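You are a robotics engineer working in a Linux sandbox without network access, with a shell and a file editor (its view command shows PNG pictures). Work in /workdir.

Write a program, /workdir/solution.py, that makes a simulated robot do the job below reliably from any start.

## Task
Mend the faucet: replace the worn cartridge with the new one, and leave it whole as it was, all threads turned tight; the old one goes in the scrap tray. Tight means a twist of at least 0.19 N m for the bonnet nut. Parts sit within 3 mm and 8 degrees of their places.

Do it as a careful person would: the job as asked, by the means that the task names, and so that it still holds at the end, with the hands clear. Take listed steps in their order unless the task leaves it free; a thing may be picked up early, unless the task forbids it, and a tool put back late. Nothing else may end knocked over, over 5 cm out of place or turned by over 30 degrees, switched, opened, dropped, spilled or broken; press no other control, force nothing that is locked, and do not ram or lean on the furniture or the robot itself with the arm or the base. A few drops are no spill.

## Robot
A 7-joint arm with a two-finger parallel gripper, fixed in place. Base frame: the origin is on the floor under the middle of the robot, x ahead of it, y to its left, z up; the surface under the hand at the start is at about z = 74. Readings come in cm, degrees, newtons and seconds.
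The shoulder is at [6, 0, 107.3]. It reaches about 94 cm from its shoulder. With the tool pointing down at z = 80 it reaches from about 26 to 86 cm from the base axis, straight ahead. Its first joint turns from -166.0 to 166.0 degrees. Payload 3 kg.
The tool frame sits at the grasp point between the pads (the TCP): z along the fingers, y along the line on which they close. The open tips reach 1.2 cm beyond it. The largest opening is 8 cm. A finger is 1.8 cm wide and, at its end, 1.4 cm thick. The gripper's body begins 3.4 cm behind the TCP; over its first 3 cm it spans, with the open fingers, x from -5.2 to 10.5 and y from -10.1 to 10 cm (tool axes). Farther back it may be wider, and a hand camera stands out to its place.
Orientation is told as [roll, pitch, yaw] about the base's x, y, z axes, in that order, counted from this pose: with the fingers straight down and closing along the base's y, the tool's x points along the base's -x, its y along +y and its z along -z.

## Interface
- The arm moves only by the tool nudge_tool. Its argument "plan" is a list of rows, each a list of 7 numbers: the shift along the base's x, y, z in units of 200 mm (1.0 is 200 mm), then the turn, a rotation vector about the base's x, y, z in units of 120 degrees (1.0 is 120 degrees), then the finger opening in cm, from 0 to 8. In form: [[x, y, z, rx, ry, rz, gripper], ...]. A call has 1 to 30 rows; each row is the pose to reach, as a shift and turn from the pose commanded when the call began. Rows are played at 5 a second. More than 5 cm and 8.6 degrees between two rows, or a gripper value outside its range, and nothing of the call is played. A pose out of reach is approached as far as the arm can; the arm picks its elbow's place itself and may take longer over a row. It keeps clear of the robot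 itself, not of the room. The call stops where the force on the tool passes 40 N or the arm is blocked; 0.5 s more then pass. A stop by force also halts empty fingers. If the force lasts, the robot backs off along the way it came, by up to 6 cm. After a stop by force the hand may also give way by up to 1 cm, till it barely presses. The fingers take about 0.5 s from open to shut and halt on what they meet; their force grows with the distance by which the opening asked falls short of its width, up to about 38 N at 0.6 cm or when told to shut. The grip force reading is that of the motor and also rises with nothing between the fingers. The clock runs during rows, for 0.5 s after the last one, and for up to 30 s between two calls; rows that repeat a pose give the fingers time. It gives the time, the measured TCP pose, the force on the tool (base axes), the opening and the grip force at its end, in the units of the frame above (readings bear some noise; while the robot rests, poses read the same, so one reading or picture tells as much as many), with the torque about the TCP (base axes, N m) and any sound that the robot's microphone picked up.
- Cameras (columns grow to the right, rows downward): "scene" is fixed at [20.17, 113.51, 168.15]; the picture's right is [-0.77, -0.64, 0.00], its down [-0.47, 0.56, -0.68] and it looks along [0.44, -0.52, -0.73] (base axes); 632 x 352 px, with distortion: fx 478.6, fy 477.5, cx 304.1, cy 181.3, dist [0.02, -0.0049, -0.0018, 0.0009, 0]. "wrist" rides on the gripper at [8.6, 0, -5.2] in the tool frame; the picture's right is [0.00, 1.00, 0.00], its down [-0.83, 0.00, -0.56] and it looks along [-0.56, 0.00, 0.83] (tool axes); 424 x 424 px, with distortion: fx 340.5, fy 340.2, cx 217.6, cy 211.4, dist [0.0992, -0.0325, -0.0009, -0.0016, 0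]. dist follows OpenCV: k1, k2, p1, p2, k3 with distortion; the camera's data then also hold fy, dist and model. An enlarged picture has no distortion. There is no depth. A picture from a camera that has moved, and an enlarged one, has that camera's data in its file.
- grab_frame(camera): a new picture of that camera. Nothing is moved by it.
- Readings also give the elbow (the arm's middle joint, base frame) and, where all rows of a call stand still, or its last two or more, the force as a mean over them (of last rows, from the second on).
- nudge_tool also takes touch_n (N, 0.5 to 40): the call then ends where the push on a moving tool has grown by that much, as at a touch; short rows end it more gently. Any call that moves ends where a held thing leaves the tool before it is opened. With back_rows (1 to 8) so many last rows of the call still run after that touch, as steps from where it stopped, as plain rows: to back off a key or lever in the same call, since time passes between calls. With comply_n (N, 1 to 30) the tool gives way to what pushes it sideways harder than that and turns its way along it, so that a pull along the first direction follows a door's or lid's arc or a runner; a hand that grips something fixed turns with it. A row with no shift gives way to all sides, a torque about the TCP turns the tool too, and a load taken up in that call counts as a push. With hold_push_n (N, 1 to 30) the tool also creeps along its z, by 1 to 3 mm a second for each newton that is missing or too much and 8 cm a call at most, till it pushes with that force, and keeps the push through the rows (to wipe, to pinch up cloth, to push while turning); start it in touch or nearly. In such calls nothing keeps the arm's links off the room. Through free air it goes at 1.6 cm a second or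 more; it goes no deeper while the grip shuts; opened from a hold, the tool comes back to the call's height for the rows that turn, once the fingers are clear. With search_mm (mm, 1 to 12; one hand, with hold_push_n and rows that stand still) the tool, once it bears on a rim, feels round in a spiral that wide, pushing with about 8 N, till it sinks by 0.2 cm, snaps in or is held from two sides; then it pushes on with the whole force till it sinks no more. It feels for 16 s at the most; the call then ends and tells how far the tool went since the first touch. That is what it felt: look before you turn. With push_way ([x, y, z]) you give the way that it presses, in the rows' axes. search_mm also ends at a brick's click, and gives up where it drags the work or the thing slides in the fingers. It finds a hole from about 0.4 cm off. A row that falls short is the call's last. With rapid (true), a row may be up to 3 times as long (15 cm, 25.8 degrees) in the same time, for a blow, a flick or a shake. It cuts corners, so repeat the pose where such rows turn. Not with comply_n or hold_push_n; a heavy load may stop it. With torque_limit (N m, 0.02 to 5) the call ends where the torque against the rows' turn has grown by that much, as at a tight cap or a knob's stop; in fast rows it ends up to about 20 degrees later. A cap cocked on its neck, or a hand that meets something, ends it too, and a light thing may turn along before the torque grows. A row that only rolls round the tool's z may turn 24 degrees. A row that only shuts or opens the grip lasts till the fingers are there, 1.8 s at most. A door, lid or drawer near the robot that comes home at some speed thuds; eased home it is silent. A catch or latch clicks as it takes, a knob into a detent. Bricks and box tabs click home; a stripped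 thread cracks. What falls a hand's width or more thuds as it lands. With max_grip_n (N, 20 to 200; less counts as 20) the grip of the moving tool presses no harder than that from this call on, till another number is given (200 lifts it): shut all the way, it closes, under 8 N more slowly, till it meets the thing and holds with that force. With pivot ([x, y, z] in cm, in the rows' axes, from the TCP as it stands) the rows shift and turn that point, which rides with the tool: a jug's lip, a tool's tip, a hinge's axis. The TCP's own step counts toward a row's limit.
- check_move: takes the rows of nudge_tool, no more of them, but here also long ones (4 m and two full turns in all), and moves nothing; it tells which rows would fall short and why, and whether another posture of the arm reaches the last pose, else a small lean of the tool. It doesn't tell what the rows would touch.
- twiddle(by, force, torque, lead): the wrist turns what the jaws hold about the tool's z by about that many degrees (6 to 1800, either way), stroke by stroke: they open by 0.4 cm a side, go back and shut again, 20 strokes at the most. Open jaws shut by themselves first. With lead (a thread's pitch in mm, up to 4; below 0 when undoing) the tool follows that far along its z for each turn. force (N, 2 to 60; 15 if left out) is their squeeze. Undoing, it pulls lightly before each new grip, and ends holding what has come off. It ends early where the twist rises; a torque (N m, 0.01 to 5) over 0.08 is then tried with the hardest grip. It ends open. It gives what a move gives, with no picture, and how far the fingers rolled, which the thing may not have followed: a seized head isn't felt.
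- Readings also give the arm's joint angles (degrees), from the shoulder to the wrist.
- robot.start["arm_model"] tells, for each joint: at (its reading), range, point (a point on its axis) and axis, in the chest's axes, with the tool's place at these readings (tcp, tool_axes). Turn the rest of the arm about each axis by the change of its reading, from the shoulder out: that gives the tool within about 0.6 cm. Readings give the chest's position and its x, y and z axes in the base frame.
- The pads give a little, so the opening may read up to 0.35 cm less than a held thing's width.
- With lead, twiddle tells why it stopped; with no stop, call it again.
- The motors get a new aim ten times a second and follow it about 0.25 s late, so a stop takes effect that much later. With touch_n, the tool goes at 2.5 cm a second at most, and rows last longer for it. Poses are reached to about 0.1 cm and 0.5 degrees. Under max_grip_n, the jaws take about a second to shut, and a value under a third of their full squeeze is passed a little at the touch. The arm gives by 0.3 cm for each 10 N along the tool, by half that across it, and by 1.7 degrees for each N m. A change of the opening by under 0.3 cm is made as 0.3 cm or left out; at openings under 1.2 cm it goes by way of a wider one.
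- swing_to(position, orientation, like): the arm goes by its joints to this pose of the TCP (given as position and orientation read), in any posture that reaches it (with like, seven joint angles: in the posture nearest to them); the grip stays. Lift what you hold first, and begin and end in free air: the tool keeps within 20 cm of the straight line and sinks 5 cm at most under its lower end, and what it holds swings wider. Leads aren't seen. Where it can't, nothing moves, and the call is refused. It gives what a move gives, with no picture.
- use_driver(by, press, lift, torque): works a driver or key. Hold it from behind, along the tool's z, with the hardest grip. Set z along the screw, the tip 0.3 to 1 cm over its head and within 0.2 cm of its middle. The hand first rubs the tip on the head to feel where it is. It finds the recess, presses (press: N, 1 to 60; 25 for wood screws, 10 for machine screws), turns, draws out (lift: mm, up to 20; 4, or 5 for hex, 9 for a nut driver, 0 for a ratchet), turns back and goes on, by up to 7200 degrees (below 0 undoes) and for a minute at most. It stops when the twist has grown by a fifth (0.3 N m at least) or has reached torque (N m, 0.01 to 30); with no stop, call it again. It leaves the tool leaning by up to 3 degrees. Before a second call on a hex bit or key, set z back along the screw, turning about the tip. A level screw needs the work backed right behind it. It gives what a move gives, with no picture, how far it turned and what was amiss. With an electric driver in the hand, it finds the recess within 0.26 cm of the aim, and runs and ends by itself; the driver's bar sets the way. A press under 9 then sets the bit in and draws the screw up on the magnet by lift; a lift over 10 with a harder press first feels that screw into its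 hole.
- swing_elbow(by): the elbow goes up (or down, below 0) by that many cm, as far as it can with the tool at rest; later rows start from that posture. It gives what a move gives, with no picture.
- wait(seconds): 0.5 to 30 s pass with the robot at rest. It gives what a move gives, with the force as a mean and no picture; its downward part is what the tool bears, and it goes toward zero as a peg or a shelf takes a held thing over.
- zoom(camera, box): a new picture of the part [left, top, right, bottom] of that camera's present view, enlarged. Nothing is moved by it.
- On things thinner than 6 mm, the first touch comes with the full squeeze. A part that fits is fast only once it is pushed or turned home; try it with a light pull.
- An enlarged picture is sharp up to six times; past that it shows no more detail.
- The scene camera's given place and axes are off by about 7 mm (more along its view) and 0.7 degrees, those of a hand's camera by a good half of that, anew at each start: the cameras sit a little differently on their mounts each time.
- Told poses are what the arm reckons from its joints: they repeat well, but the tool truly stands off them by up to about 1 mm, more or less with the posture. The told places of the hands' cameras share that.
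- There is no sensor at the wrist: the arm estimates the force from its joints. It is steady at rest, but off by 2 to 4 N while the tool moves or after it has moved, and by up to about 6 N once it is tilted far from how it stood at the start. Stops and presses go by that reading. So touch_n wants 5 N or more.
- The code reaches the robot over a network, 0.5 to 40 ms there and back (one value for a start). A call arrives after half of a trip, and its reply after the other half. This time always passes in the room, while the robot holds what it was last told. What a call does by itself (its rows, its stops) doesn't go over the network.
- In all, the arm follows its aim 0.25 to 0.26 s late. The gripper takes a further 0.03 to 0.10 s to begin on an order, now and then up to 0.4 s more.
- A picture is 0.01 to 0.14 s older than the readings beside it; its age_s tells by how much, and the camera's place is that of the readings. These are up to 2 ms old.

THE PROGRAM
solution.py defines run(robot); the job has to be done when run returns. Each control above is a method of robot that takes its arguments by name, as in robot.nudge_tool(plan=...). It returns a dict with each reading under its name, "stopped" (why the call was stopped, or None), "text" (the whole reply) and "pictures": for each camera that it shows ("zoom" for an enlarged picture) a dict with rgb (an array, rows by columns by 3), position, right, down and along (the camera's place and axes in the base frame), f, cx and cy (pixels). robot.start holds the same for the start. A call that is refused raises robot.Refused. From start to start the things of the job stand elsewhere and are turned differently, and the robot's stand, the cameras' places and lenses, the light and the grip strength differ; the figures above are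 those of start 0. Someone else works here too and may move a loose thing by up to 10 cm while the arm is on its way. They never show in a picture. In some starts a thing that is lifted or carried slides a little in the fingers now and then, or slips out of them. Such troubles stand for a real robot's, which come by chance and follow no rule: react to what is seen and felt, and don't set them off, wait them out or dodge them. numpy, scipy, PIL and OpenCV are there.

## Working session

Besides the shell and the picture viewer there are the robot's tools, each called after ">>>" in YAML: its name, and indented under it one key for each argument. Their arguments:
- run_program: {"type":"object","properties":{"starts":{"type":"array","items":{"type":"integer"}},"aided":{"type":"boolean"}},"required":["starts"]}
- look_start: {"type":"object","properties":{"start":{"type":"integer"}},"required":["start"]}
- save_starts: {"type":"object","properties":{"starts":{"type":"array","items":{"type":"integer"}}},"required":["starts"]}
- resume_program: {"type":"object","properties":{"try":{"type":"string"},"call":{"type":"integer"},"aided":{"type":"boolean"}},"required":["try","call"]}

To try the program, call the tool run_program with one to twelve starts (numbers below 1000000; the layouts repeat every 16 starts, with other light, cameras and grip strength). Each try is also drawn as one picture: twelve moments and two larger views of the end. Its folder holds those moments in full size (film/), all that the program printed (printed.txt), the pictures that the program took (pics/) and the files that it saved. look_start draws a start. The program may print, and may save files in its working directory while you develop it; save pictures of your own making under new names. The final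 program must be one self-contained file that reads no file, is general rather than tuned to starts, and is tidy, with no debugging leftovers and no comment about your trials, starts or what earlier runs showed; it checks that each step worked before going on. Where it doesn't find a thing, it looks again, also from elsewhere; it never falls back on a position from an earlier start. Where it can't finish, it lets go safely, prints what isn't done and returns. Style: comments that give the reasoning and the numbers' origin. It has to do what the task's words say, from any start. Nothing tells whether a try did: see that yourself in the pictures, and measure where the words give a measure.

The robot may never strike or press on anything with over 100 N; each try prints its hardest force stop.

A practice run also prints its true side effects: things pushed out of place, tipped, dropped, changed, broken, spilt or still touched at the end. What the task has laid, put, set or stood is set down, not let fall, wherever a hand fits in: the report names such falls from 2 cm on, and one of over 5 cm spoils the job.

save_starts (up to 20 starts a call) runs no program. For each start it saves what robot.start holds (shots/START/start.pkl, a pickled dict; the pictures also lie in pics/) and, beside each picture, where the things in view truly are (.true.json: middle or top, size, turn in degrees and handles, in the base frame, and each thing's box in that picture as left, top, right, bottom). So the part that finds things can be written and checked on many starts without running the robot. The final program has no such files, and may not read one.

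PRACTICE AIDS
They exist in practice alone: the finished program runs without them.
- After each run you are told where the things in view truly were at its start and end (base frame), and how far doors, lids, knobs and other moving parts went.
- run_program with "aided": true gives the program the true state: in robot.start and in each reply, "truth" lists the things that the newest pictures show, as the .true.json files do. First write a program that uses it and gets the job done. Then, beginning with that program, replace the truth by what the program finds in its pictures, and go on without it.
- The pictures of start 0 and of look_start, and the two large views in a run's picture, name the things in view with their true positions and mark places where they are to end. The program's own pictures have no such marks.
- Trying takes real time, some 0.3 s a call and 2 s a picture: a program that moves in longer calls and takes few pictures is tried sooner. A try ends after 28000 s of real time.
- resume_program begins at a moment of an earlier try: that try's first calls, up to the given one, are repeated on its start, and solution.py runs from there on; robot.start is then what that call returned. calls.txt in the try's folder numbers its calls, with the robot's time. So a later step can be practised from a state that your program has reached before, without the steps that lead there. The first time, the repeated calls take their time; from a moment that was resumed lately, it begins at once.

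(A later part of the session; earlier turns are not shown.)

```bash
cd /workdir && cat src/a_core.py src/d_parts.py
```

```text
from contextlib import suppress
from dataclasses import dataclass
from functools import partial
from itertools import combinations, product

import cv2
import numpy as np
from scipy.optimize import least_squares
from scipy.spatial.transform import Rotation


    """A part slipped, moved or stuck: it has to be looked for and handled anew."""


class Trouble(Exception):
    """A step did not work and its retries are used up."""


# ---------------------------------------------------------------- geometry
# Lengths are in cm and angles in degrees throughout.

UP = np.array([0.0, 0.0, 1.0])
FINGERS_DOWN = np.diag([-1.0, 1.0, -1.0])   # tool axes at orientation [0, 0, 0]


def turn(axis, angle):
    return Rotation.from_euler(axis, angle, degrees=True).as_matrix()


def rotation(vector):
    return Rotation.from_rotvec(vector, degrees=True).as_matrix()


def rotation_vector(matrix):
    return Rotation.from_matrix(matrix).as_rotvec(degrees=True)


def norm(vector):
    return np.linalg.norm(vector, axis=-1)


def unit(vector):
    return vector / (norm(vector)[..., None] + 1e-9)


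def wrap(angle, period=360.0):
    return (angle + period / 2) % period - period / 2


def heading(vector):
    return np.degrees(np.arctan2(vector[1], vector[0]))


def along(angle):
    angle = np.radians(angle)
    return np.stack([np.cos(angle), np.sin(angle), 0 * angle], -1)


def at_height(point, z):
    return np.array([point[0], point[1], z], float)


def tilt_of(axes):
    return np.degrees(np.arccos(np.clip(axes[2, 2], -1, 1)))


def turn_onto(a, b):
    """The least turn that takes one direction onto another."""
    return rotation(unit(np.cross(a, b)) * np.degrees(np.arccos(np.clip(a @ b, -1, 1))))


def righted(axes):
    return turn_onto(axes[:, 2], UP) @ axes


def angle_between(axes, other):
    return norm(rotation_vector(axes @ other.T))


def hand(yaw, lean=0.0):
    """Tool axes: fingers down, turned by yaw, the tips swung away from the camera by lean."""
    return turn('z', yaw) @ turn('y', -lean) @ FINGERS_DOWN


def yaw_and_tilt(axes):
    """Splits tool axes into a turn about the vertical and the tilt that remains."""
    x, y, z, w = Rotation.from_matrix(axes @ FINGERS_DOWN).as_quat()
    yaw = wrap(2 * np.degrees(np.arctan2(z, w)))
    return yaw, rotation_vector(turn('z', -yaw) @ axes @ FINGERS_DOWN)


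# --------------------------------------------------------------------- arm

TABLE = 74.0              # as told; the faucet's measured height corrects it
OPEN = 8.0
ROW_TURN = 8.0            # a row may turn 8.6 degrees
ROWS_PER_CALL = 20        # keeps a call's whole turn under 180 degrees
WRIST_TURN = (-100, 200)  # hand yaw less bearing: the last joint's range, with a margin
# From the arm's model: the wrist's centre lies 20.7 behind the TCP and 8.8 beside the tool's
# axis, and upper arm and forearm together are 71.9 long.
WRIST_BEHIND, WRIST_BESIDE, ARM_LENGTH = 20.7, 8.8, 71.9


class Arm:
    """Moves to absolute poses; the robot's rows are relative to its last commanded pose."""

    def __init__(self, robot):
        self.robot = robot
        start = robot.start
        self.shoulder = (np.array(start['chest position'])
                         + np.array(start['arm_model']['point'][1]) @ np.array(start['chest axes']))
        self.opening = OPEN
        self.cramped = False      # a move has fallen short since the posture was last renewed
        self.note(start)
        self.aim = (self.p, self.axes)

    def note(self, reply):
        self.p = np.array(reply['position'], float)
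        self.axes = turn('xyz', reply['orientation']) @ FINGERS_DOWN
        self.width = reply['grip_width']
        self.force = np.array(reply['contact_force'], float)
        self.torque = np.array(reply['wrist_torque'], float)
        self.joints = reply['joint angles']
        self.stopped = reply['stopped']
        self.text = reply['text']
        self.fell_short = 'out of reach' in self.text

    def bearing(self, point):
        return heading(point - self.shoulder)

    def radius(self, point):
        return norm((point - self.shoulder)[:2])

    def around(self, bearing, radius, z):
        return at_height(self.shoulder + radius * along(bearing), z)

    def wrist_turn(self, point, axes):
        """Hand yaw less bearing, unwrapped about the middle of the last joint's range."""
        middle = np.mean(WRIST_TURN)
        return middle + wrap(yaw_and_tilt(axes)[0] - self.bearing(point) - middle)

    def reaches(self, point, axes, margin=0.6):
        fingers = axes[:, 2]
        to_shoulder = self.shoulder - (point - WRIST_BEHIND * fingers)
        beside = to_shoulder - (to_shoulder @ fingers) * fingers
        stretch = norm(to_shoulder - WRIST_BESIDE * beside / norm(beside))
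        return (stretch < ARM_LENGTH - margin and self.radius(point) > 24
                and WRIST_TURN[0] <= self.wrist_turn(point, axes) <= WRIST_TURN[1])

    def play(self, poses, **options):
        """Plays poses as rows. True if the arm got to the last one."""
        for first in range(0, len(poses), ROWS_PER_CALL):
            batch = poses[first:first + ROWS_PER_CALL]
            p0, axes0 = self.aim
            rows = [np.r_[(p - p0) / 20, rotation_vector(axes @ axes0.T) / 120, self.opening].tolist()
                    for p, axes in batch]
            self.note(self.robot.nudge_tool(plan=rows, **options))
            self.aim = batch[-1]
            if self.stopped or self.fell_short:
                self.cramped |= self.fell_short
                way = batch[-1][0] - p0
                if 'touch_n' in options and "row's line" in (self.stopped or ''):
                    # After a touch the command stays on the straight line that was being followed.
                    self.aim = (p0 + way * ((self.p - p0) @ way) / (way @ way), batch[-1][1])
                else:
                    self.aim = (self.p, self.axes)
                return False
        return True

    def trust_readings(self, share):
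        """Moves the reckoned command toward the reading. In free air the two differ only by the
        arm's scatter of about 0.06, so a share of a quarter averages that out and stops drift."""
        p, axes = self.aim
        if norm(self.p - p) > 0.3:
            share = 1.0
        self.aim = (p + share * (self.p - p), rotation(share * rotation_vector(self.axes @ axes.T)) @ axes)

    def follow(self, waypoints, step, settle=0, **options):
        """Goes straight from pose to pose, by rows of at most step."""
        poses = [self.aim]
        for point, axes in waypoints:
            p0, axes0 = poses[-1]
            spin = rotation_vector(axes @ axes0.T)
            count = int(np.ceil(max(norm(point - p0) / step, norm(spin) / ROW_TURN) - 1e-3))
            poses += [(p0 + (point - p0) * s / count, rotation(spin * s / count) @ axes0) for s in range(1, count + 1)]
        return self.play(poses[1:] + poses[-1:] * settle, **options)

    def line(self, point, axes=None, step=2.5, settle=0, **options):
        return self.follow([(point, self.aim[1] if axes is None else axes)], step, settle, **options)

    def way_round(self, point, axes):
        """Poses round the base to a goal, the wrist turning the way that stays within its range."""
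        def polar(p, a):
            return np.r_[self.bearing(p), self.radius(p), p[2], self.wrist_turn(p, a), yaw_and_tilt(a)[1]]
        begin, end = polar(*self.aim), polar(point, axes)
        end[0] = begin[0] + wrap(end[0] - begin[0])
        change = end - begin
        length = norm([np.radians(change[0]) * max(begin[1], end[1]), change[1], change[2]])
        spin = np.hypot(change[0] + change[3], norm(change[4:]))
        count = int(max(1, np.ceil(length / 3), np.ceil(spin / (ROW_TURN - 0.5))))
        return [(self.around(*q[:3]), turn('z', q[0] + q[3]) @ rotation(q[4:]) @ FINGERS_DOWN)
                for q in np.linspace(begin, end, count + 1)]

    def arc(self, point, axes, settle=0):
        arrived = self.follow(self.way_round(point, axes), 3.5, settle)
        self.trust_readings(0.25)
        return arrived

    def unwind(self, bearing):
        """Goes high and takes the plain posture, elbow up. The arm picks its elbow's place itself,
        and over many moves it can wind its first and third joints against each other to their ends."""
        self.line(self.p + 12 * UP, self.axes)
        self.line(self.around(self.bearing(self.p), min(self.radius(self.p), 62), TABLE + 36))
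        with suppress(self.robot.Refused):
            self.note(self.robot.swing_to(position=self.around(bearing, 62, TABLE + 36).tolist(),
                                          orientation=[0, 0, bearing], like=[bearing, 15, 0, 95, 0, 70, 0]))
        self.aim, self.cramped = (self.p, self.axes), False

    def grip(self, opening, **options):
        self.opening = float(np.clip(opening, 0, OPEN))
        self.play([self.aim] * 3, **options)

    def roll(self, angle, rise=0.0, step=ROW_TURN, **options):
        """Turns the hand about the vertical, rising steadily as it goes."""
        p, axes = self.aim
        count = int(np.ceil(abs(angle) / step))
        return self.play([(p + rise * s * UP, turn('z', angle * s) @ axes)
                          for s in np.arange(1, count + 1) / count], **options)


# ----------------------------------------------------------------- cameras

class View:
    """An undistorted picture and the pinhole camera that took it."""

    def __init__(self, picture, origin, axes):
        self.rgb = np.asarray(picture['rgb'])
        self.f = picture['f']
        self.centre = np.array([picture['cx'], picture['cy']])
        self.origin, self.axes = origin, axes
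        self.fields = {}      # maps worked out from the picture
        self.others = []      # (shape, pose) of bodies that may hide the one looked for
        if 'dist' in picture:
            self.f *= 1.04      # crops the border that undistorting leaves empty
            lens, pinhole = (np.array([[fx, 0, self.centre[0]], [0, fy, self.centre[1]], [0, 0, 1]])
                             for fx, fy in ((picture['f'], picture['fy']), (self.f, self.f)))
            maps = cv2.initUndistortRectifyMap(lens, np.array(picture['dist'], float), None, pinhole,
                                               self.rgb.shape[1::-1], cv2.CV_32FC1)
            self.rgb = cv2.remap(self.rgb, *maps, cv2.INTER_LINEAR, borderMode=cv2.BORDER_REPLICATE)

    def project(self, points):
        seen = (points - self.origin) @ self.axes
        return self.f * seen[..., :2] / np.maximum(seen[..., 2:], 0.1) + self.centre

    def rays(self, pixels):
        flat = (np.asarray(pixels, float) - self.centre) / self.f
        return np.concatenate([flat, np.ones_like(flat[..., :1])], -1) @ self.axes.T

    def on_level(self, pixels, z):
        """Where the pixels' rays meet the level z (very far away if they never do)."""
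        rays = self.rays(pixels)
        return self.origin + rays * (z - self.origin[2]) / np.minimum(rays[..., 2:], -1e-3)

    def shows(self, pixels, border=2):
        height, width = self.rgb.shape[:2]
        return ((pixels >= border) & (pixels <= [width - 1 - border, height - 1 - border])).all(-1)


def sample(image, pixels):
    """The image's values at any array of sub-pixel places."""
    flat = np.asarray(pixels, np.float32).reshape(-1, 2)
    padded = np.zeros(((len(flat) // 1024 + 1) * 1024, 2), np.float32)    # remap wants short rows
    padded[:len(flat)] = flat
    values = cv2.remap(image, padded.reshape(-1, 1024, 2), None, cv2.INTER_LINEAR)
    return values.reshape(len(padded), -1)[:len(flat)].reshape(pixels.shape[:-1] + image.shape[2:])


def told_pose(picture):
    u, _, vt = np.linalg.svd(np.array([picture['right'], picture['down'], picture['along']], float).T)
    return np.array(picture['position'], float), u @ vt


class Eye:
    """The wrist camera. Its place on the hand starts as told and is then calibrated."""

    def __init__(self, robot, arm):
        self.robot, self.arm = robot, arm
        self.lens = robot.start['pictures']['wrist']
        origin, axes = told_pose(self.lens)
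        self.told = (arm.axes.T @ (origin - arm.p), arm.axes.T @ axes)
        self.offset, self.axes = self.told

    def view(self, picture):
        view = View(picture, self.arm.p + self.arm.axes @ self.offset, self.arm.axes @ self.axes)
        view.tool, view.width = (self.arm.p, self.arm.axes), self.arm.width
        return view

    def look(self):
        return self.view(self.robot.grab_frame(camera='wrist')['pictures']['wrist'])

    def zoom(self, point, radius):
        """An enlarged picture of what lies within radius of a point."""
        seen = (self.arm.axes.T @ (point - self.arm.p) - self.offset) @ self.axes
        size = np.array(np.shape(self.lens['rgb'])[1::-1])
        depth = max(seen[2], 1.0)
        middle = self.lens['f'] * seen[:2] / depth + [self.lens['cx'], self.lens['cy']]
        half = np.clip(self.lens['f'] * radius / depth, size.min() / 12, size.min() / 2)   # sharp up to 6 times
        middle = np.clip(middle, half, size - half)
        box = np.r_[middle - half, middle + half].round().astype(int).tolist()
        return self.view(self.robot.zoom(camera='wrist', box=box)['pictures']['zoom'])

    def facing(self, point, axes, distance, right=0.0, down=0.0):
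        """The TCP's place that puts a point in the middle of the picture, or that far beside
        it, as shares of the distance."""
        return point - axes @ (self.offset + distance * self.axes @ [right, down, 1])


def shares(rgb):
    """Red, green and blue as shares of their sum; the 20 keeps dark noise colourless."""
    values = np.asarray(rgb, np.float32)
    return np.moveaxis(values / (values.sum(-1, keepdims=True) + 20), -1, 0)


def is_blue(rgb):
    r, g, b = shares(rgb)
    return (b - r > 0.13) & (b > g)


def is_red(rgb):
    # Wood, brass and brown have green midway between red and blue; in red paint it falls short.
    r, g, b = shares(rgb)
    return (r - 2 * g + b > 0.17) & (r > 1.3 * b)


def patches(view, mask, z, least=4):
    """The mask's connected patches as (pixel, point, area in cm2), taken to lie level at z."""
    count, _, stats, centres = cv2.connectedComponentsWithStats(mask.astype(np.uint8))
    found = []
    for pixels, centre in zip(stats[1:, cv2.CC_STAT_AREA], centres[1:]):
        if pixels >= least:
            point, right, down = view.on_level(centre + [[0, 0], [1, 0], [0, 1]], z)
            found.append((centre, point, pixels * norm(np.cross(right - point, down - point))))
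    return found


# ------------------------------------------------------------ shapes of parts

SPACING = 0.25      # between the points that stand for an edge
SKIN = 0.04         # a ray has to run this deep in a body to count as blocked


def circle(radius, z):
    """Points on a level circle, and the directions out from its middle."""
    outward = along(np.linspace(0, 360, int(2 * np.pi * radius / SPACING) + 4, endpoint=False))
    return radius * outward + z * UP, outward


def stretch(a, b):
    """Points along a straight edge, and its direction at each."""
    count = max(3, round(norm(b - a) / SPACING))
    points = a + (b - a) * ((np.arange(count) + 0.5) / count)[:, None]
    return points, np.tile((b - a) / norm(b - a), (count, 1))


class Shape:
    """A body turned from an outline of (radius, height) pairs, with boxes fixed to it.

    The outline runs outward along the foot, then up. A box is two opposite corners."""

    def __init__(self, outline, boxes=()):
        self.outline = np.array(outline, float)
        self.boxes = np.array(boxes, float).reshape(-1, 2, 3)
        self.radius = max([self.outline[:, 0].max(), *self.boxes[:, 1, 1]])
        self.height = max([self.outline[:, 1].max(), *self.boxes[:, 1, 2]])
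        self.middle = self.height / 2 * UP
        self.walls = list(zip(self.outline, np.roll(self.outline, -1, 0)))

        self.section = np.zeros((int(self.height / SKIN) + 4, int(self.radius / SKIN) + 3), np.uint8)
        cv2.fillPoly(self.section, [np.rint(self.outline / SKIN + [0, 1]).astype(np.int32)], 1)
        self.section = cv2.erode(self.section, np.ones((3, 3), np.uint8)).astype(bool)

        edges = [circle(*corner) for corner in self.outline if corner[0] > 0]
        edges = [(points, np.cross(UP, outward)) for points, outward in edges]
        skin = [circle(*(a + (b - a) * share))[0][::3] for a, b in self.walls if max(a[0], b[0]) > 0
                for share in np.arange(0.25, norm(b - a), 0.6) / norm(b - a)]
        for low, high in self.boxes:
            corners = [np.where(pick, high, low) for pick in np.ndindex(2, 2, 2)]
            edges += [stretch(a, b) for a, b in combinations(corners, 2) if np.count_nonzero(a - b) == 1]
            for axis, side in np.ndindex(3, 2):
                face = np.array([low, high])
                face[:, axis] = face[side, axis]
                skin.append(stretch(*face)[0][1:-1])
        self.creases = [np.vstack(column) for column in zip(*edges)]
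        self.skin = np.vstack(skin)
        self.points = np.vstack([self.creases[0], self.skin])
        self.bulk = self.points.mean(0)
        self.size = norm(self.points - self.bulk).max()

    def contains(self, points):
        rows, columns = self.section.shape
        row = np.clip(points[..., 2] / SKIN + 1.5, 0, rows - 1).astype(int)
        column = np.minimum(np.hypot(points[..., 0], points[..., 1]) / SKIN + 0.5, columns - 1).astype(int)
        inside = self.section[row, column]
        for low, high in self.boxes:
            inside |= ((points > low + SKIN) & (points < high - SKIN)).all(-1)
        return inside

    def edges(self, camera):
        """Creases, and the lines where round walls turn away from a camera (in the body's axes)."""
        edges = [self.creases]
        for a, b in self.walls:
            if b[1] - a[1] > SPACING and a[0] > 0:
                grazing = (a[0] + (camera[2] - a[1]) * (b[0] - a[0]) / (b[1] - a[1])) / (norm(camera[:2]) + 1e-9)
                for side in (-1, 1) if abs(grazing) < 1 else ():
                    outward = along(heading(camera) + side * np.degrees(np.arccos(grazing)))
                    edges.append(stretch(a[0] * outward + a[1] * UP, b[0] * outward + b[1] * UP))
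        return [np.vstack(column) for column in zip(*edges)]


# Measured in enlarged pictures. Small chamfers count as one edge through their middle.
LUGS_AND_STEM = [[(1.75, -0.21, 0.06), (2.02, 0.21, 1.06)], [(-2.02, -0.21, 0.06), (-1.75, 0.21, 1.06)],
                 [(-0.43, -0.43, 5.4), (0.43, 0.43, 8.17)]]
SHOULDER_AND_NECK = [(1.75, 3.4), (1.2, 3.4), (1.2, 5.29), (1.1, 5.4), (0, 5.4)]
WORN_SHAPE = Shape([(0, 0), (1.73, 0.08)] + SHOULDER_AND_NECK, LUGS_AND_STEM)
NEW_SHAPE = Shape([(0, 0), (1.73, 0.08), (1.76, 1.34), (1.76, 1.68)] + SHOULDER_AND_NECK, LUGS_AND_STEM)
RING_SHAPE = Shape([(1.26, 0.07), (1.845, 0.03), (1.845, 0.78), (1.25, 0.73)])
NUT_SHAPE = Shape([(2.1, 0), (2.37, 0), (2.37, 4.66), (1.26, 4.7), (1.28, 4.4), (2.1, 4.4)])
LIMIT_SHAPE = Shape([(0.71, 0.08), (1.135, 0.03), (1.135, 0.77), (0.7, 0.72)])
DOME_SHAPE = Shape([(2.55, 0), (2.75, 0), (2.75, 5.1), (1.6, 6.4), (1.25, 6.4), (1.25, 6.25), (2.55, 5.0)])
HANDLE_SHAPE = Shape([(0, 0), (2.0, 0.03), (2.0, 2.27), (1.72, 2.7), (0, 2.7)],
                     [[(1.8, -0.85, 1.85), (9.18, 0.85, 2.5)],          # lever
                      [(0.58, -0.61, 2.7), (1.06, 0.61, 2.71)]])        # mark
TRAY_SHAPE = Shape([(0, 0), (0, 3.0)], [[(-6.5, -5.5, 0), (6.5, 5.5, 3.0)]])


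def tint(rgb):
    """Warmth, greenness and lightness, as logarithms: another light only adds a constant to them."""
    r, g, b = np.moveaxis(np.log(np.asarray(rgb, np.float32) + 15), -1, 0)
    return np.stack([r - b, 2 * g - r - b, (r + g + b) / 3], -1)


# Colours are told against the table's wood, which stays within 0.16 in warmth and 0.03 in greenness.
COLOURS = {
    'wood': lambda warm, green, light: (abs(warm) < 0.22) & (abs(green) < 0.07),
    'chrome': lambda warm, green, light: (abs(warm + 0.4) < 0.24) & (abs(green + 0.08) < 0.15),
    'white': lambda warm, green, light: (abs(warm + 0.45) < 0.25) & (light > -0.3),
    'red': lambda warm, green, light: (warm > 0.2) & (green < -0.4),
    'brass': lambda warm, green, light: (warm > 0.28) & (green > 0.04),
    'blue': lambda warm, green, light: warm < -0.7,
    # The new cartridge has the worn one's shape and brown stem, so blue counts against brown.
    'brown': lambda warm, green, light: 1 * ((abs(warm - 0.2) < 0.3) & (abs(green + 0.22) < 0.17)) - (warm < -0.7),
}


def spins(step, period=360):
    return [turn('z', angle) for angle in np.arange(0, period, step)]


def lying(tilt, period=360, rolls=(np.eye(3),)):
    return [yaw @ turn('y', tilt) @ roll for yaw in spins(12, period) for roll in rolls]


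# The ways in which things lie on a table. On its side, the handle sinks until the lever touches.
UPRIGHT, UPSIDE_DOWN = np.eye(3), turn('x', 180)
CUP_RESTS = [UPRIGHT, UPSIDE_DOWN] + lying(90)
DOME_RESTS = CUP_RESTS + lying(131.5)         # on its cone
RING_RESTS = [UPRIGHT] + lying(90, 180)
CARTRIDGE_RESTS = spins(15, 180) + lying(91, rolls=spins(60, 180))
HANDLE_RESTS = [yaw @ turn('y', sag) @ turn('x', roll)
                for roll, sag in ((0, 0), (90, 7), (180, 0), (270, 7)) for yaw in spins(8)]


STANDING, LYING, INVERTED = range(3)


def stance_of(axes):
    return round(tilt_of(axes) / 90)


@dataclass(eq=False)
class Part:
    name: str
    shape: Shape
    rests: list
    colour: str
    coloured: float         # the least share of its surface that shows the colour
    period: float = 0       # after this turn it is the same again; 0 if it is round
    seat: float = 0         # height of its foot over the table, in the faucet
    width: float = 0        # between the pads
    pinch: tuple = ()       # how far from its foot it is held: standing, lying, upside down
    depth: float = 0.6      # how far beyond the TCP that is
    steady: float = 22      # let go with less tilt than this, it rocks upright
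    tail: tuple = ()        # its other end, by which to move it when it lies in a corner


HANDLE = Part('handle', HANDLE_SHAPE, HANDLE_RESTS, 'chrome', 0.2, 360, 17.95, 4.0, (1.3, 0.6, 0.6),
              steady=28, tail=(6.5, 0, 2.2))
DOME = Part('dome', DOME_SHAPE, DOME_RESTS, 'chrome', 0.08, 0, 11.5, 5.5, (4.65, 4.0, 1.0), tail=(0, 0, 0.6))
LIMIT = Part('limit ring', LIMIT_SHAPE, RING_RESTS, 'red', 0.5, 0, 17.1, 2.3, (0.4, 0.4, 0.4), 0.95, 55)
NUT = Part('bonnet nut', NUT_SHAPE, CUP_RESTS, 'brass', 0.3, 0, 11.6, 4.8, (4.3, 3.7, 1.0), 0.7, tail=(0, 0, 0.6))
RING = Part('pressure ring', RING_SHAPE, RING_RESTS, 'white', 0.3, 0, 15.1, 3.7, (0.5, 0.4, 0.4), 0.95, 55)
WORN = Part('worn cartridge', WORN_SHAPE, CARTRIDGE_RESTS, 'brown', 0.15, 180, 11.7, 2.4, (4.45, 4.75, 4.45),
            tail=(0, 0, 7.4))
NEW = Part('new cartridge', NEW_SHAPE, CARTRIDGE_RESTS, 'blue', 0.2, 180, 11.7, 2.4, (4.45, 4.75, 4.45),
           tail=(0, 0, 7.4))
TRAY = Part('scrap tray', TRAY_SHAPE, [], 'red', 0.7)
```

```bash
cd /workdir && cat src/f_bench.py && sed -n 1,330p src/g_job.py
```

```text
# ----------------------------------------------------- what stands on the table

STEM_TOP = 19.9       # over the table, in the faucet
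CRUISE = 10.0         # nothing travels lower over the table: a cartridge stands 8.2 high


@dataclass
class Box:
    """Something in the way: a rectangle seen from above, between two heights."""
    middle: np.ndarray
    heading: float
    half: tuple
    bottom: float
    top: float
    rounding: float = 0.0
    hollow: bool = False      # only its walls count

    def outside(self, points):
        local = abs(((points - self.middle) @ turn('z', self.heading))[..., :2]) - self.half + self.rounding
        return norm(np.maximum(local, 0)) + np.minimum(local.max(-1), 0) - self.rounding

    def beside(self, points):
        return abs(self.outside(points) + 0.3) - 0.3 if self.hollow else self.outside(points)

    def gap(self, points):
        return np.maximum(self.beside(points), np.maximum(points[..., 2] - self.top, self.bottom - points[..., 2]))


def box_round(part, pose):
    points = placed(pose, part.shape.points)
    middle, size, angle = cv2.minAreaRect(points[:, :2].astype(np.float32))
    rounding = min(size) / 2 if part is not TRAY and abs(pose[1][2, 2]) > 0.9 else 0.0
    return Box(at_height(middle, 0), angle, np.array(size) / 2, points[:, 2].min(), points[:, 2].max(),
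               rounding, hollow=part is TRAY)


def lattice(xs, ys, zs):
    return np.stack(np.meshgrid(xs, ys, zs), -1).reshape(-1, 3)


# Points on the hand's outside, in tool axes.
HAND_BODY = np.vstack([
    lattice(np.linspace(-3.0, 3.0, 5), np.linspace(-10.1, 10.1, 15), [-3.4, -6.2, -9.0]),
    lattice(np.linspace(-5.2, 10.5, 12), [-1.7, 0, 1.7], [-3.4, -7.0]),       # camera and its bracket
    *(circle(radius, z)[0][::12] for radius, z in ((5.5, -13), (6, -17), (10, -21), (6, -27)))])    # wrist


def finger_points(opening):
    half = opening / 2
    return np.vstack([lattice([-0.9, 0.9], [-half - 1.4, -half, half, half + 1.4], [1.2]),
                      lattice([-1.1, 1.1], [-half - 2.6, half + 2.6], [-1.5])])


class Bench:
    """The faucet's place, where each part was last seen, and a 1 cm map of the bare table."""

    def __init__(self, arm, squares, views):
        # Seen from the spout, red is on the right; the mark lies 0.93 in front of the axis.
        self.spout = heading(squares[1] - squares[0]) + 90
        self.level = squares[:, 2].mean() - MARK_HEIGHT
        self.foot = at_height(squares.mean(0) - 0.93 * along(self.spout), self.level)
        self.poses = {part: self.seat(part) for part in (WORN, RING, NUT, LIMIT, DOME, HANDLE)}

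        steps = np.arange(-100.0, 101.0)
        self.cells = at_height(arm.shoulder, self.level) + lattice(steps, steps, [0]).reshape(201, 201, 3)
        self.radius = norm((self.cells - arm.shoulder)[..., :2])
        # Most of what the first views show is table.
        colours = np.vstack([self.colours(view)[1] for view in views])
        self.wood = np.median(tint(colours), 0)
        self.warmth = np.median(colours[:, 0] - colours[:, 2])
        self.bare = np.zeros(self.radius.shape, bool)
        for view in views:
            self.see(view)

    def colours(self, view):
        pixels = view.project(self.cells)
        shown = view.shows(pixels)
        return shown, sample(cv2.GaussianBlur(view.rgb, (0, 0), 1.5), pixels[shown]).astype(np.float32)

    def see(self, view):
        """Notes bare table. Wood keeps its red less blue in sun and shade; floor and paper
        stay under two thirds of it."""
        shown, colours = self.colours(view)
        self.bare[shown] |= (colours[:, 0] - colours[:, 2] > 0.68 * self.warmth) & ~is_red(colours)

    def lookup(self, values, points):
        index = np.clip(np.rint(points[..., :2] - self.cells[0, 0, :2]), 0, 200).astype(int)
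        return values[index[..., 1], index[..., 0]]

    def room(self):
        """For each cell, how far the bare table extends all round it."""
        return cv2.distanceTransform(cv2.medianBlur(self.bare.astype(np.uint8), 3), cv2.DIST_L2, 5)

    def ground(self):
        """For each cell, how high unknown things may stand there. They are taken to rise from
        their outline as the instruction card does: at 60 degrees, up to 26."""
        known = np.any([box.outside(self.cells) < 2 for box in self.boxes()], 0)
        inward = cv2.distanceTransform((~(self.bare | known)).astype(np.uint8), cv2.DIST_L2, 5)
        return self.level + np.clip(1.73 * (inward - 0.8), 0, 26)

    def seat(self, part):
        """A part's pose in the faucet: the lever points along the spout, the lugs across it."""
        return self.foot + part.seat * UP, turn('z', self.spout + (0 if part is HANDLE else 90))

    def on_post(self, pose):
        return norm((pose[0] - self.foot)[:2]) < 3 and pose[0][2] > self.level + 10

    def boxes(self, without=()):
        """The faucet's block, body and spout, and the parts."""
        z = self.level
        return [Box(self.foot, self.spout, (5.0, 7.0), z, z + 3),
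                Box(self.foot, self.spout, (2.8, 2.8), z, z + 13, rounding=2.8),
                Box(self.foot + 7.9 * along(self.spout), self.spout, (5.5, 1.7), z + 7.4, z + 12.1),
                *(box_round(part, pose) for part, pose in self.poses.items() if part not in without)]

    def supports(self, point, within=0.0):
        """The levels of the surfaces that come within a distance of a point: table, block, tray."""
        raised = [(self.boxes()[0], 3.0)] + [(box_round(TRAY, pose), 0.4) for pose in [self.poses.get(TRAY)] if pose]
        levels = [self.level + rise for box, rise in raised if box.outside(point) < within]
        return levels + [self.level] * all(box.outside(point) > -within for box, _ in raised)

    def in_tray(self, part, pose):
        points = placed(pose, part.shape.points)
        return box_round(TRAY, self.poses[TRAY]).outside(points).max() < 0.2 and points[:, 2].min() < self.level + 1

    def headroom(self, points, ground):
        """How much higher these points have to be to pass over everything with 1.5 to spare."""
        tops = np.maximum(self.lookup(ground, points) + 1.5, self.level + CRUISE)
        for box in self.boxes():
            tops = np.where(box.outside(points) < 2.5, np.maximum(tops, box.top + 1.5), tops)
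        return (tops - points[..., 2]).max(-1)

    def free_spots(self, reach_out):
        """Places to put a thing that extends by reach_out, the best first: with room for the hand,
        which is 10 long to each side, well within the arm's reach, and near the faucet."""
        cells = self.cells[::2, ::2][(self.radius[::2, ::2] > 38) & (self.radius[::2, ::2] < 70)]
        room, boxes = self.room(), self.boxes()

        def spare(points):
            # The hand's body passes over whatever is no higher than 4.
            gaps = [box.outside(points) + 5 * (box.top < self.level + 4) for box in boxes]
            return np.minimum(np.min(gaps, 0), self.lookup(room, points) + 2.5)
        score = np.minimum(np.minimum(spare(cells), spare(cells + reach_out) + 4), 13.5)
        score -= 0.05 * norm(cells - self.foot)
        return cells[np.argsort(-score)[:40]]

    def lookouts(self, near):
        """Points 16 apart that cover the table within reach, the nearest first."""
        near_wood = cv2.dilate(self.bare.astype(np.uint8), np.ones((5, 5))) > 0
        cells = self.cells[::16, ::16][(near_wood & (abs(self.radius - 57) < 29))[::16, ::16]]
        return cells[np.argsort(norm(cells - near))]


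# ------------------------------------------------------------------- the job

# Scores of a fit. Parts that are there score from 0.45 (brown or chrome, lying on wood) to 0.9.
# Other things pass for them with up to 0.4 from one side, and with less from two.
SEEN, SEEN_TWICE, STILL_SEEN = 0.45, 0.4, 0.3
TOUCH = 7.0           # N; the force reading wanders by up to 4 while the arm moves
SHUT = 0.2            # empty fingers close further than this
PLAY = 2.2            # the open fingers are this much wider than the part
ENGAGED = 0.8         # a part that catches on an edge stays 1 or more above its seat
# How far a fit may move a pose: three shifts, three turns.
ON_TABLE = (0.4, 0.4, 0.04, 1, 1, 8)
ON_POST = (0.1, 0.1, 0.4, 3, 3, 8)
ANYHOW = (0.5, 0.5, 0.5, 10, 10, 10)
UNMOVED = (0.06, 0.1, 0.06, 1, 1.5, 3)        # this and the next along the tool's axes
SLID = (0.3, 0.1, 0.3, 2, 8, 8)


def better(plain, other):
    """Of two (pose, score), the plain one unless the other is clearly better."""
    return other if other[1] > plain[1] + 0.03 else plain


def squeezed(part, pose):
    """A part's pose in tool axes once the pads have squared it up and centred it."""
    top = pose[1][:, 2]
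    spin = turn_onto(top, unit(top * ([1, 0, 1] if abs(top[1]) < 0.8 else [0, 1, 0])))
    pads = part.depth * UP
    place, axes = pads + spin @ (pose[0] - pads), spin @ pose[1]
    span = between_fingers(placed((place, axes), part.shape.points))
    return place - [0, np.mean(span), 0], axes


def between_fingers(points):
    """From where to where along the line of closing these points (tool axes) lie between the fingers."""
    x, y, z = points.T
    y = y[(abs(x) < 1.0) & (z < 1.2)]
    return (y.min(), y.max()) if y.size else (0.0, 0.0)


class Mender:
    def __init__(self, robot):
        self.robot = robot
        self.arm = Arm(robot)
        self.eye = Eye(robot, self.arm)
        self.bench = None
        self.held = None      # the part in the fingers
        self.hold = None      # its pose in tool axes
        self.gripped = 0.0    # the opening at which it was taken
        self.mishaps = []     # the hand's poses where the present step went wrong
        self.fallen = set()   # parts that slipped out and have not been set down since

    def survey(self):
        arm = self.arm
        squares = find_faucet(self.robot, arm, self.eye)
        views = []
        for bearing in arm.bearing(squares[0]) + np.array([30, 0, -30, -60]):
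            arm.arc(arm.around(bearing, 36, TABLE + 38), hand(bearing), settle=1)
            views.append(self.eye.look())
        self.bench = bench = Bench(arm, squares, views)
        self.yaw = bench.spout + 180      # the hand's usual turn: its camera over the spout
        for part in (TRAY, NEW):
            hints = [point for view in views for point in self.likely_places(view, part)[:1]]
            bench.poses[part] = self.search(part, min(hints, key=lambda p: norm(p - bench.foot), default=bench.foot))

    # ---- moving

    def body(self):
        """Points on the hand and on what it holds, in tool axes."""
        load = [placed(self.hold, self.held.shape.points[::4])] if self.held else []
        return np.vstack([HAND_BODY, finger_points(max(self.arm.opening, self.arm.width)), *load])

    def check(self, arrived):
        """Ends the step if the load is gone or the arm did not get where it was sent."""
        arm, bench = self.arm, self.bench
        if self.held and not arrived:
            arm.note(self.robot.wait(seconds=1.0))
        # Fingers that lose a part may close on something thinner instead, such as the stem.
        if self.held and arm.width < max(min(self.gripped, self.held.width) - 0.5, SHUT):
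            part, self.held = self.held, None
            self.fallen.add(part)
            # Until it is seen again, take it to be where it would be most in the way.
            near_post = norm((arm.p - bench.foot)[:2]) < 8
            bench.poses[part] = (bench.foot + STEM_TOP * UP if near_post else at_height(arm.p, bench.level), UPRIGHT)
            raise Again(f'the {part.name} slipped out of the fingers')
        if not arrived:
            raise Again('the arm was stopped on its way')

    def travel(self, point, axes):
        """Goes to a pose: up, round the base as low as is safe, and down."""
        arm = self.arm
        if norm((point - arm.aim[0])[:2]) < 1.5 and angle_between(axes, arm.aim[1]) < 10:
            way = [(at_height(point, max(point[2], arm.aim[0][2])), axes)]
        else:
            if arm.cramped or abs(arm.joints[2]) > 90:
                arm.unwind(float(arm.bearing(self.bench.foot)))
            way = arm.way_round(point, axes)
            body, ground = self.body(), self.bench.ground()
            heights = np.array([p[2] + self.bench.headroom(p + body @ a.T, ground) for p, a in way])
            heights = np.max([np.pad(heights, 1, 'edge')[i:i + len(way)] for i in range(3)], 0)
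            way = [(at_height(p, z), a) for (p, a), z in zip(way, heights)]
            way[-1] = (at_height(point, max(point[2], heights[-1])), axes)
        arrived = arm.follow(way + [(point, axes)], 3.5, settle=2)
        arm.trust_readings(0.25)
        self.check(arrived)

    def feel_to(self, point, step):
        """Goes straight to a point until something is touched. True if nothing was."""
        arrived = self.arm.line(point, step=step, touch_n=TOUCH)
        self.check(arrived or 'left the tool' not in self.arm.text)
        return arrived

    def rise(self, by):
        self.check(self.arm.line(at_height(self.arm.aim[0], self.arm.p[2] + by), step=1.5))

    def let_go(self):
        """Takes the push off the held part, opens and draws the fingers up past it."""
        arm, part = self.arm, self.held
        self.rise(0.05)
        self.bench.poses[part] = self.load_pose()
        self.held = None
        self.fallen.discard(part)
        arm.grip(arm.width + PLAY)
        self.rise(4)

    # ---- looking

    def face(self, point, distance, turned=0):
        """Brings the camera to look at a point from about that far. False if it cannot."""
        arm = self.arm
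        axes = hand(arm.bearing(point) + turned)
        places = [self.eye.facing(point, axes, distance) + outward * along(arm.bearing(point))
                  for outward in sorted(range(-12, 7, 2), key=abs)]
        body, ground = self.body() @ axes.T, self.bench.ground()
        for place in places:
            place[2] += max(self.bench.headroom(place + body, ground), 0)
            if arm.reaches(place, axes):
                if not self.held:
                    arm.opening = OPEN
                self.travel(place, axes)
                return True
        return False

    def zoom(self, point, radius):
        view = self.eye.zoom(point, radius)
        self.bench.see(view)
        return view

    def likely_places(self, view, part):
        bench = self.bench
        table = cv2.dilate(bench.bare.astype(np.uint8), np.ones((13, 13)))
        return [point for point in blobs(view, part, bench.wood, bench.level)
                if bench.lookup(table, point) and 22 < self.arm.radius(point) < 92]

    def close_up(self, part, point):
        """An enlarged picture that shows the whole part if its bulk is within 3 of a point."""
        return self.zoom(at_height(point, self.bench.level + part.shape.radius / 2), part.shape.size + 3)

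    def look_at(self, part, point, views):
        """Looks for a part that lies in any way within about 3 of a point. Gives (pose, score)."""
        bench = self.bench
        if part is TRAY:
            return find_tray(views[-1], bench.wood, at_height(point, bench.level))
        within = 4.5 if part is HANDLE else 2.7
        options = [option for level in bench.supports(point, within)
                   for option in resting(part, at_height(point, level), within)]
        flat = recognise(views, part, bench.wood, options, ON_TABLE, tries=12, whole=True)
        pose, score = better(flat, recognise(views, part, bench.wood, [as_option(flat[0])], ANYHOW, whole=True))
        return (best_spin(views[-1], part.shape, pose, 90) if part is NEW and tilt_of(pose[1]) < 10 else pose), score

    def look_again(self, part, pose):
        """Looks whether a part on the table is where it was. Gives (pose, score)."""
        if part is TRAY:
            return find_tray(self.close_up(part, pose[0]), self.bench.wood, pose[0])
        view = self.zoom(placed(pose, part.shape.bulk), part.shape.size + 1.5)
        return recognise([view], part, None, [(pose[1], pose[0] + grid(0.6, 0.6, 0))], ON_TABLE)

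    def look_on_post(self, part):
        """Looks for a part anywhere on the faucet's axis, straight or askew. Gives (pose, score)."""
        bench = self.bench
        seat, axes = bench.seat(part)
        above = bench.poses[part][0][2] - seat[2] > ENGAGED
        self.travel(at_height(seat, bench.level + (30 if above else 23.5)), hand(self.yaw))
        view = self.zoom(seat + part.shape.middle + 2 * above * UP, 4.6 + 2 * above)
        view.others = [(WORN_SHAPE, bench.seat(WORN))] * (part not in (WORN, NEW))
        column = seat + np.arange(-0.15, STEM_TOP - part.seat + 0.5, 0.15)[:, None] * UP
        turns = spins(15, part.period) if part.period else [UPRIGHT]
        straight = recognise([view], part, bench.wood, [(axes @ t, places) for t in turns
                                                      for places in (column[:8], column[8:])], ON_POST)
        if straight[1] > SEEN + 0.1:
            return straight
        tilts = [rotation(tilt * along(side)) for tilt in (12, 25, 40) for side in range(0, 360, 45)] + [UPSIDE_DOWN]
        middles = (column[::2, None] + part.shape.middle + grid(0.9, 0.9, 0)).reshape(-1, 3)
        options = [(tilt @ axes @ t, middles - tilt @ part.shape.middle) for tilt in tilts for t in turns[::2]]
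        return better(straight, recognise([view], part, bench.wood, options, ANYHOW))

    def search(self, part, near):
        """Looks all over the table for a part, beginning near a point, and from several sides."""
        bench = self.bench
        lookouts = bench.lookouts(near)
        tour = ([(near, 0), (near, 75)] + [(point, 0) for point in lookouts[:6]] + [(near, -75), (near, 150)]
                + [(point, 0) for point in lookouts[6:]] + [(point, 75) for point in lookouts])
        for point, turned in tour:
            if not self.face(point, 28, turned):
                continue
            view = self.eye.look()
            bench.see(view)
            hints = [self.look_at(part, place, [self.close_up(part, place)])
                     for place in self.likely_places(view, part)[:4]]
            for hint, score in sorted(hints, key=lambda entry: -entry[1])[:2]:
                # What only looks like the part from one side does not from another.
                bulk = placed(hint, part.shape.bulk)
                views = [self.close_up(part, bulk) for by in (-30, 30)
                         if score > STILL_SEEN and self.face(bulk, 17 + part.shape.size, turned + by)]
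                if len(views) == 1 and self.face(bulk, 17 + part.shape.size, turned):
                    views.append(self.close_up(part, bulk))
                if views:
                    pose, score = self.look_at(part, bulk, views)
                    if score > SEEN_TWICE:
                        return pose
        raise Trouble(f'the {part.name} was not found')

    def locate(self, part):
        """A part's pose now: it is looked for where it should be, then everywhere."""
        bench = self.bench
        last = bench.poses[part]
        bulk = placed(last, part.shape.bulk)
        if bench.on_post(last):
            pose, score = self.look_on_post(part)
        else:
            self.face(bulk, 17 + part.shape.size)
            pose, score = self.look_again(part, last)
        if score < SEEN:
            del bench.poses[part]
            pose = self.search(part, at_height(bulk, bench.level))
        bench.poses[part] = pose
        return pose

    def still_there(self, part, pose):
        pose, score = self.look_again(part, pose)
        if score < STILL_SEEN:
            raise Again(f'the {part.name} is no longer where it was')
        self.bench.poses[part] = pose
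        return pose

    def load_pose(self):
        return placed((self.arm.p, self.arm.axes), self.hold[0]), self.arm.axes @ self.hold[1]

    def measure_load(self):
        """Looks how the held part sits in the fingers now, for it may have slid or turned."""
        arm, part = self.arm, self.held
        self.check(True)
        view = self.eye.zoom(arm.p + 2 * arm.axes[:, 2], 4.8)
        pose = self.load_pose()
        pads = arm.p + part.depth * arm.axes[:, 2]

        def slid(tilts, shifts):
            turns = [rotation(tilt * arm.axes[:, 1]) for tilt in tilts]
            return recognise([view], part, None, [(t @ pose[1], pads + t @ (pose[0] - pads) + shifts @ arm.axes.T)
                                                for t in turns], SLID, arm.axes, tries=4)
        found = better(recognise([view], part, None, [as_option(pose)], UNMOVED, arm.axes),
                       slid(range(-20, 21, 10), grid(0.9, 0, 1.2)))
        if found[1] < SEEN:
            found = better(found, slid(range(-90, 91, 10), grid(2.1, 0, 3.3) + 1.5 * UP))
        if found[1] > STILL_SEEN:
            pose = found[0]
            if part is NEW:
                pose = fit([view], part.shape, best_spin(view, part.shape, pose, 45), UNMOVED, arm.axes, 0.05)[0]
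            self.hold = (arm.axes.T @ (pose[0] - arm.p), arm.axes.T @ pose[1])

    # ---- taking a part

    def clearances(self, point, axes, opening, boxes, ground):
        """The hand's least gap to known things, and its body's height over the table."""
        body = point + HAND_BODY @ axes.T
        points = np.vstack([body, point + finger_points(opening) @ axes.T])
        return min(box.gap(points).min() for box in boxes), (body[:, 2] - self.bench.lookup(ground, body)).min()

    def grasp_options(self, part, pose):
        """Ways to take a part, as (effort, point between the pads, hand's axes), the easiest first."""
        lever, top = pose[1][:, 0], pose[1][:, 2]
        stance, on_post = stance_of(pose[1]), self.bench.on_post(pose)
        pinch = placed(pose, part.pinch[stance] * UP)
        # With the camera over the handle's lever, it sees lever and mark while the handle is held.
        best = heading(top) if stance == LYING else heading(lever) + 180 if part is HANDLE else self.yaw
        leans = [0] if on_post else range(-75, 46, 15 if stance == STANDING else 5)
        rolls = (0, 12, -12, 22, -22) if stance == LYING else [0]
        ways = []
        for turned, lean, roll in product(range(-180, 180, 15), leans, rolls):
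            axes = rotation(roll * top) @ hand(best + turned, lean)
            # The hand can lean far with its camera up, but little with it down. So a part that has
            # to be stood up is taken with its top toward the camera, and as near the palm as may be.
            swing = np.degrees(np.arctan2(top @ axes[:, 0], -top @ axes[:, 2]))
            effort = abs(lean) if stance == STANDING or part is WORN else max(swing, -1.7 * swing)
            if stance == LYING:
                # Taken askew, it turns between the pads and may only be good for moving it.
                effort += abs(roll) + 3 * abs(wrap(turned, 180))
            elif part is HANDLE:
                # Upside down, it rolls over as the hand leans if the fingers close along the lever.
                effort += 0.3 * abs(turned) if stance == STANDING else 2 * abs(wrap(turned + 90, 180))
            ways.append((effort + 0.02 * abs(wrap(best + turned - self.yaw)), pinch, axes))
        if part.tail and not on_post:
            # Taken by its tail it can only be moved, which costs one more handling.
            tail, effort = placed(pose, np.array(part.tail)), min(way[0] for way in ways) + 90
            ways += [(effort + 0.3 * abs(lean) + 1.5 * abs(wrap(turned, 180)), tail,
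                      hand(heading(tail - pinch) + turned, lean))
                     for turned in range(0, 360, 15) for lean in range(-60, 46, 10)]
        return sorted(ways, key=lambda way: way[0])

    def choose_grasp(self, part, pose):
        """The hand's pose for taking a part, and the width that then lies between the fingers."""
        arm, bench = self.arm, self.bench
        boxes = bench.boxes([p for p, at in bench.poses.items() if p is part or bench.on_post(pose) and bench.on_post(at)])
        ground = bench.ground()
        points = placed(pose, part.shape.points)
        least, grasp = np.inf, None
        for effort, pinch, axes in self.grasp_options(part, pose):
            if effort > least:
                break
            point = pinch - part.depth * axes[:, 2]
            too_low = points[:, 2].min() + 0.15 - (point + finger_points(part.width) @ axes.T)[:, 2].min()
            point = point + max(too_low, 0) * UP
            local = (points - point) @ axes
            span = between_fingers(local)
            point, width = point + np.mean(span) * axes[:, 1], np.ptp(span)
            meets_palm = (local[abs(local[:, 0]) < 3, 2] < -3.3).any()
            if too_low > 0.45 or meets_palm or not 0.5 < width < OPEN - 1:
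                continue
            way = [point - back * axes[:, 2] for back in (0, 4, 8)]
```

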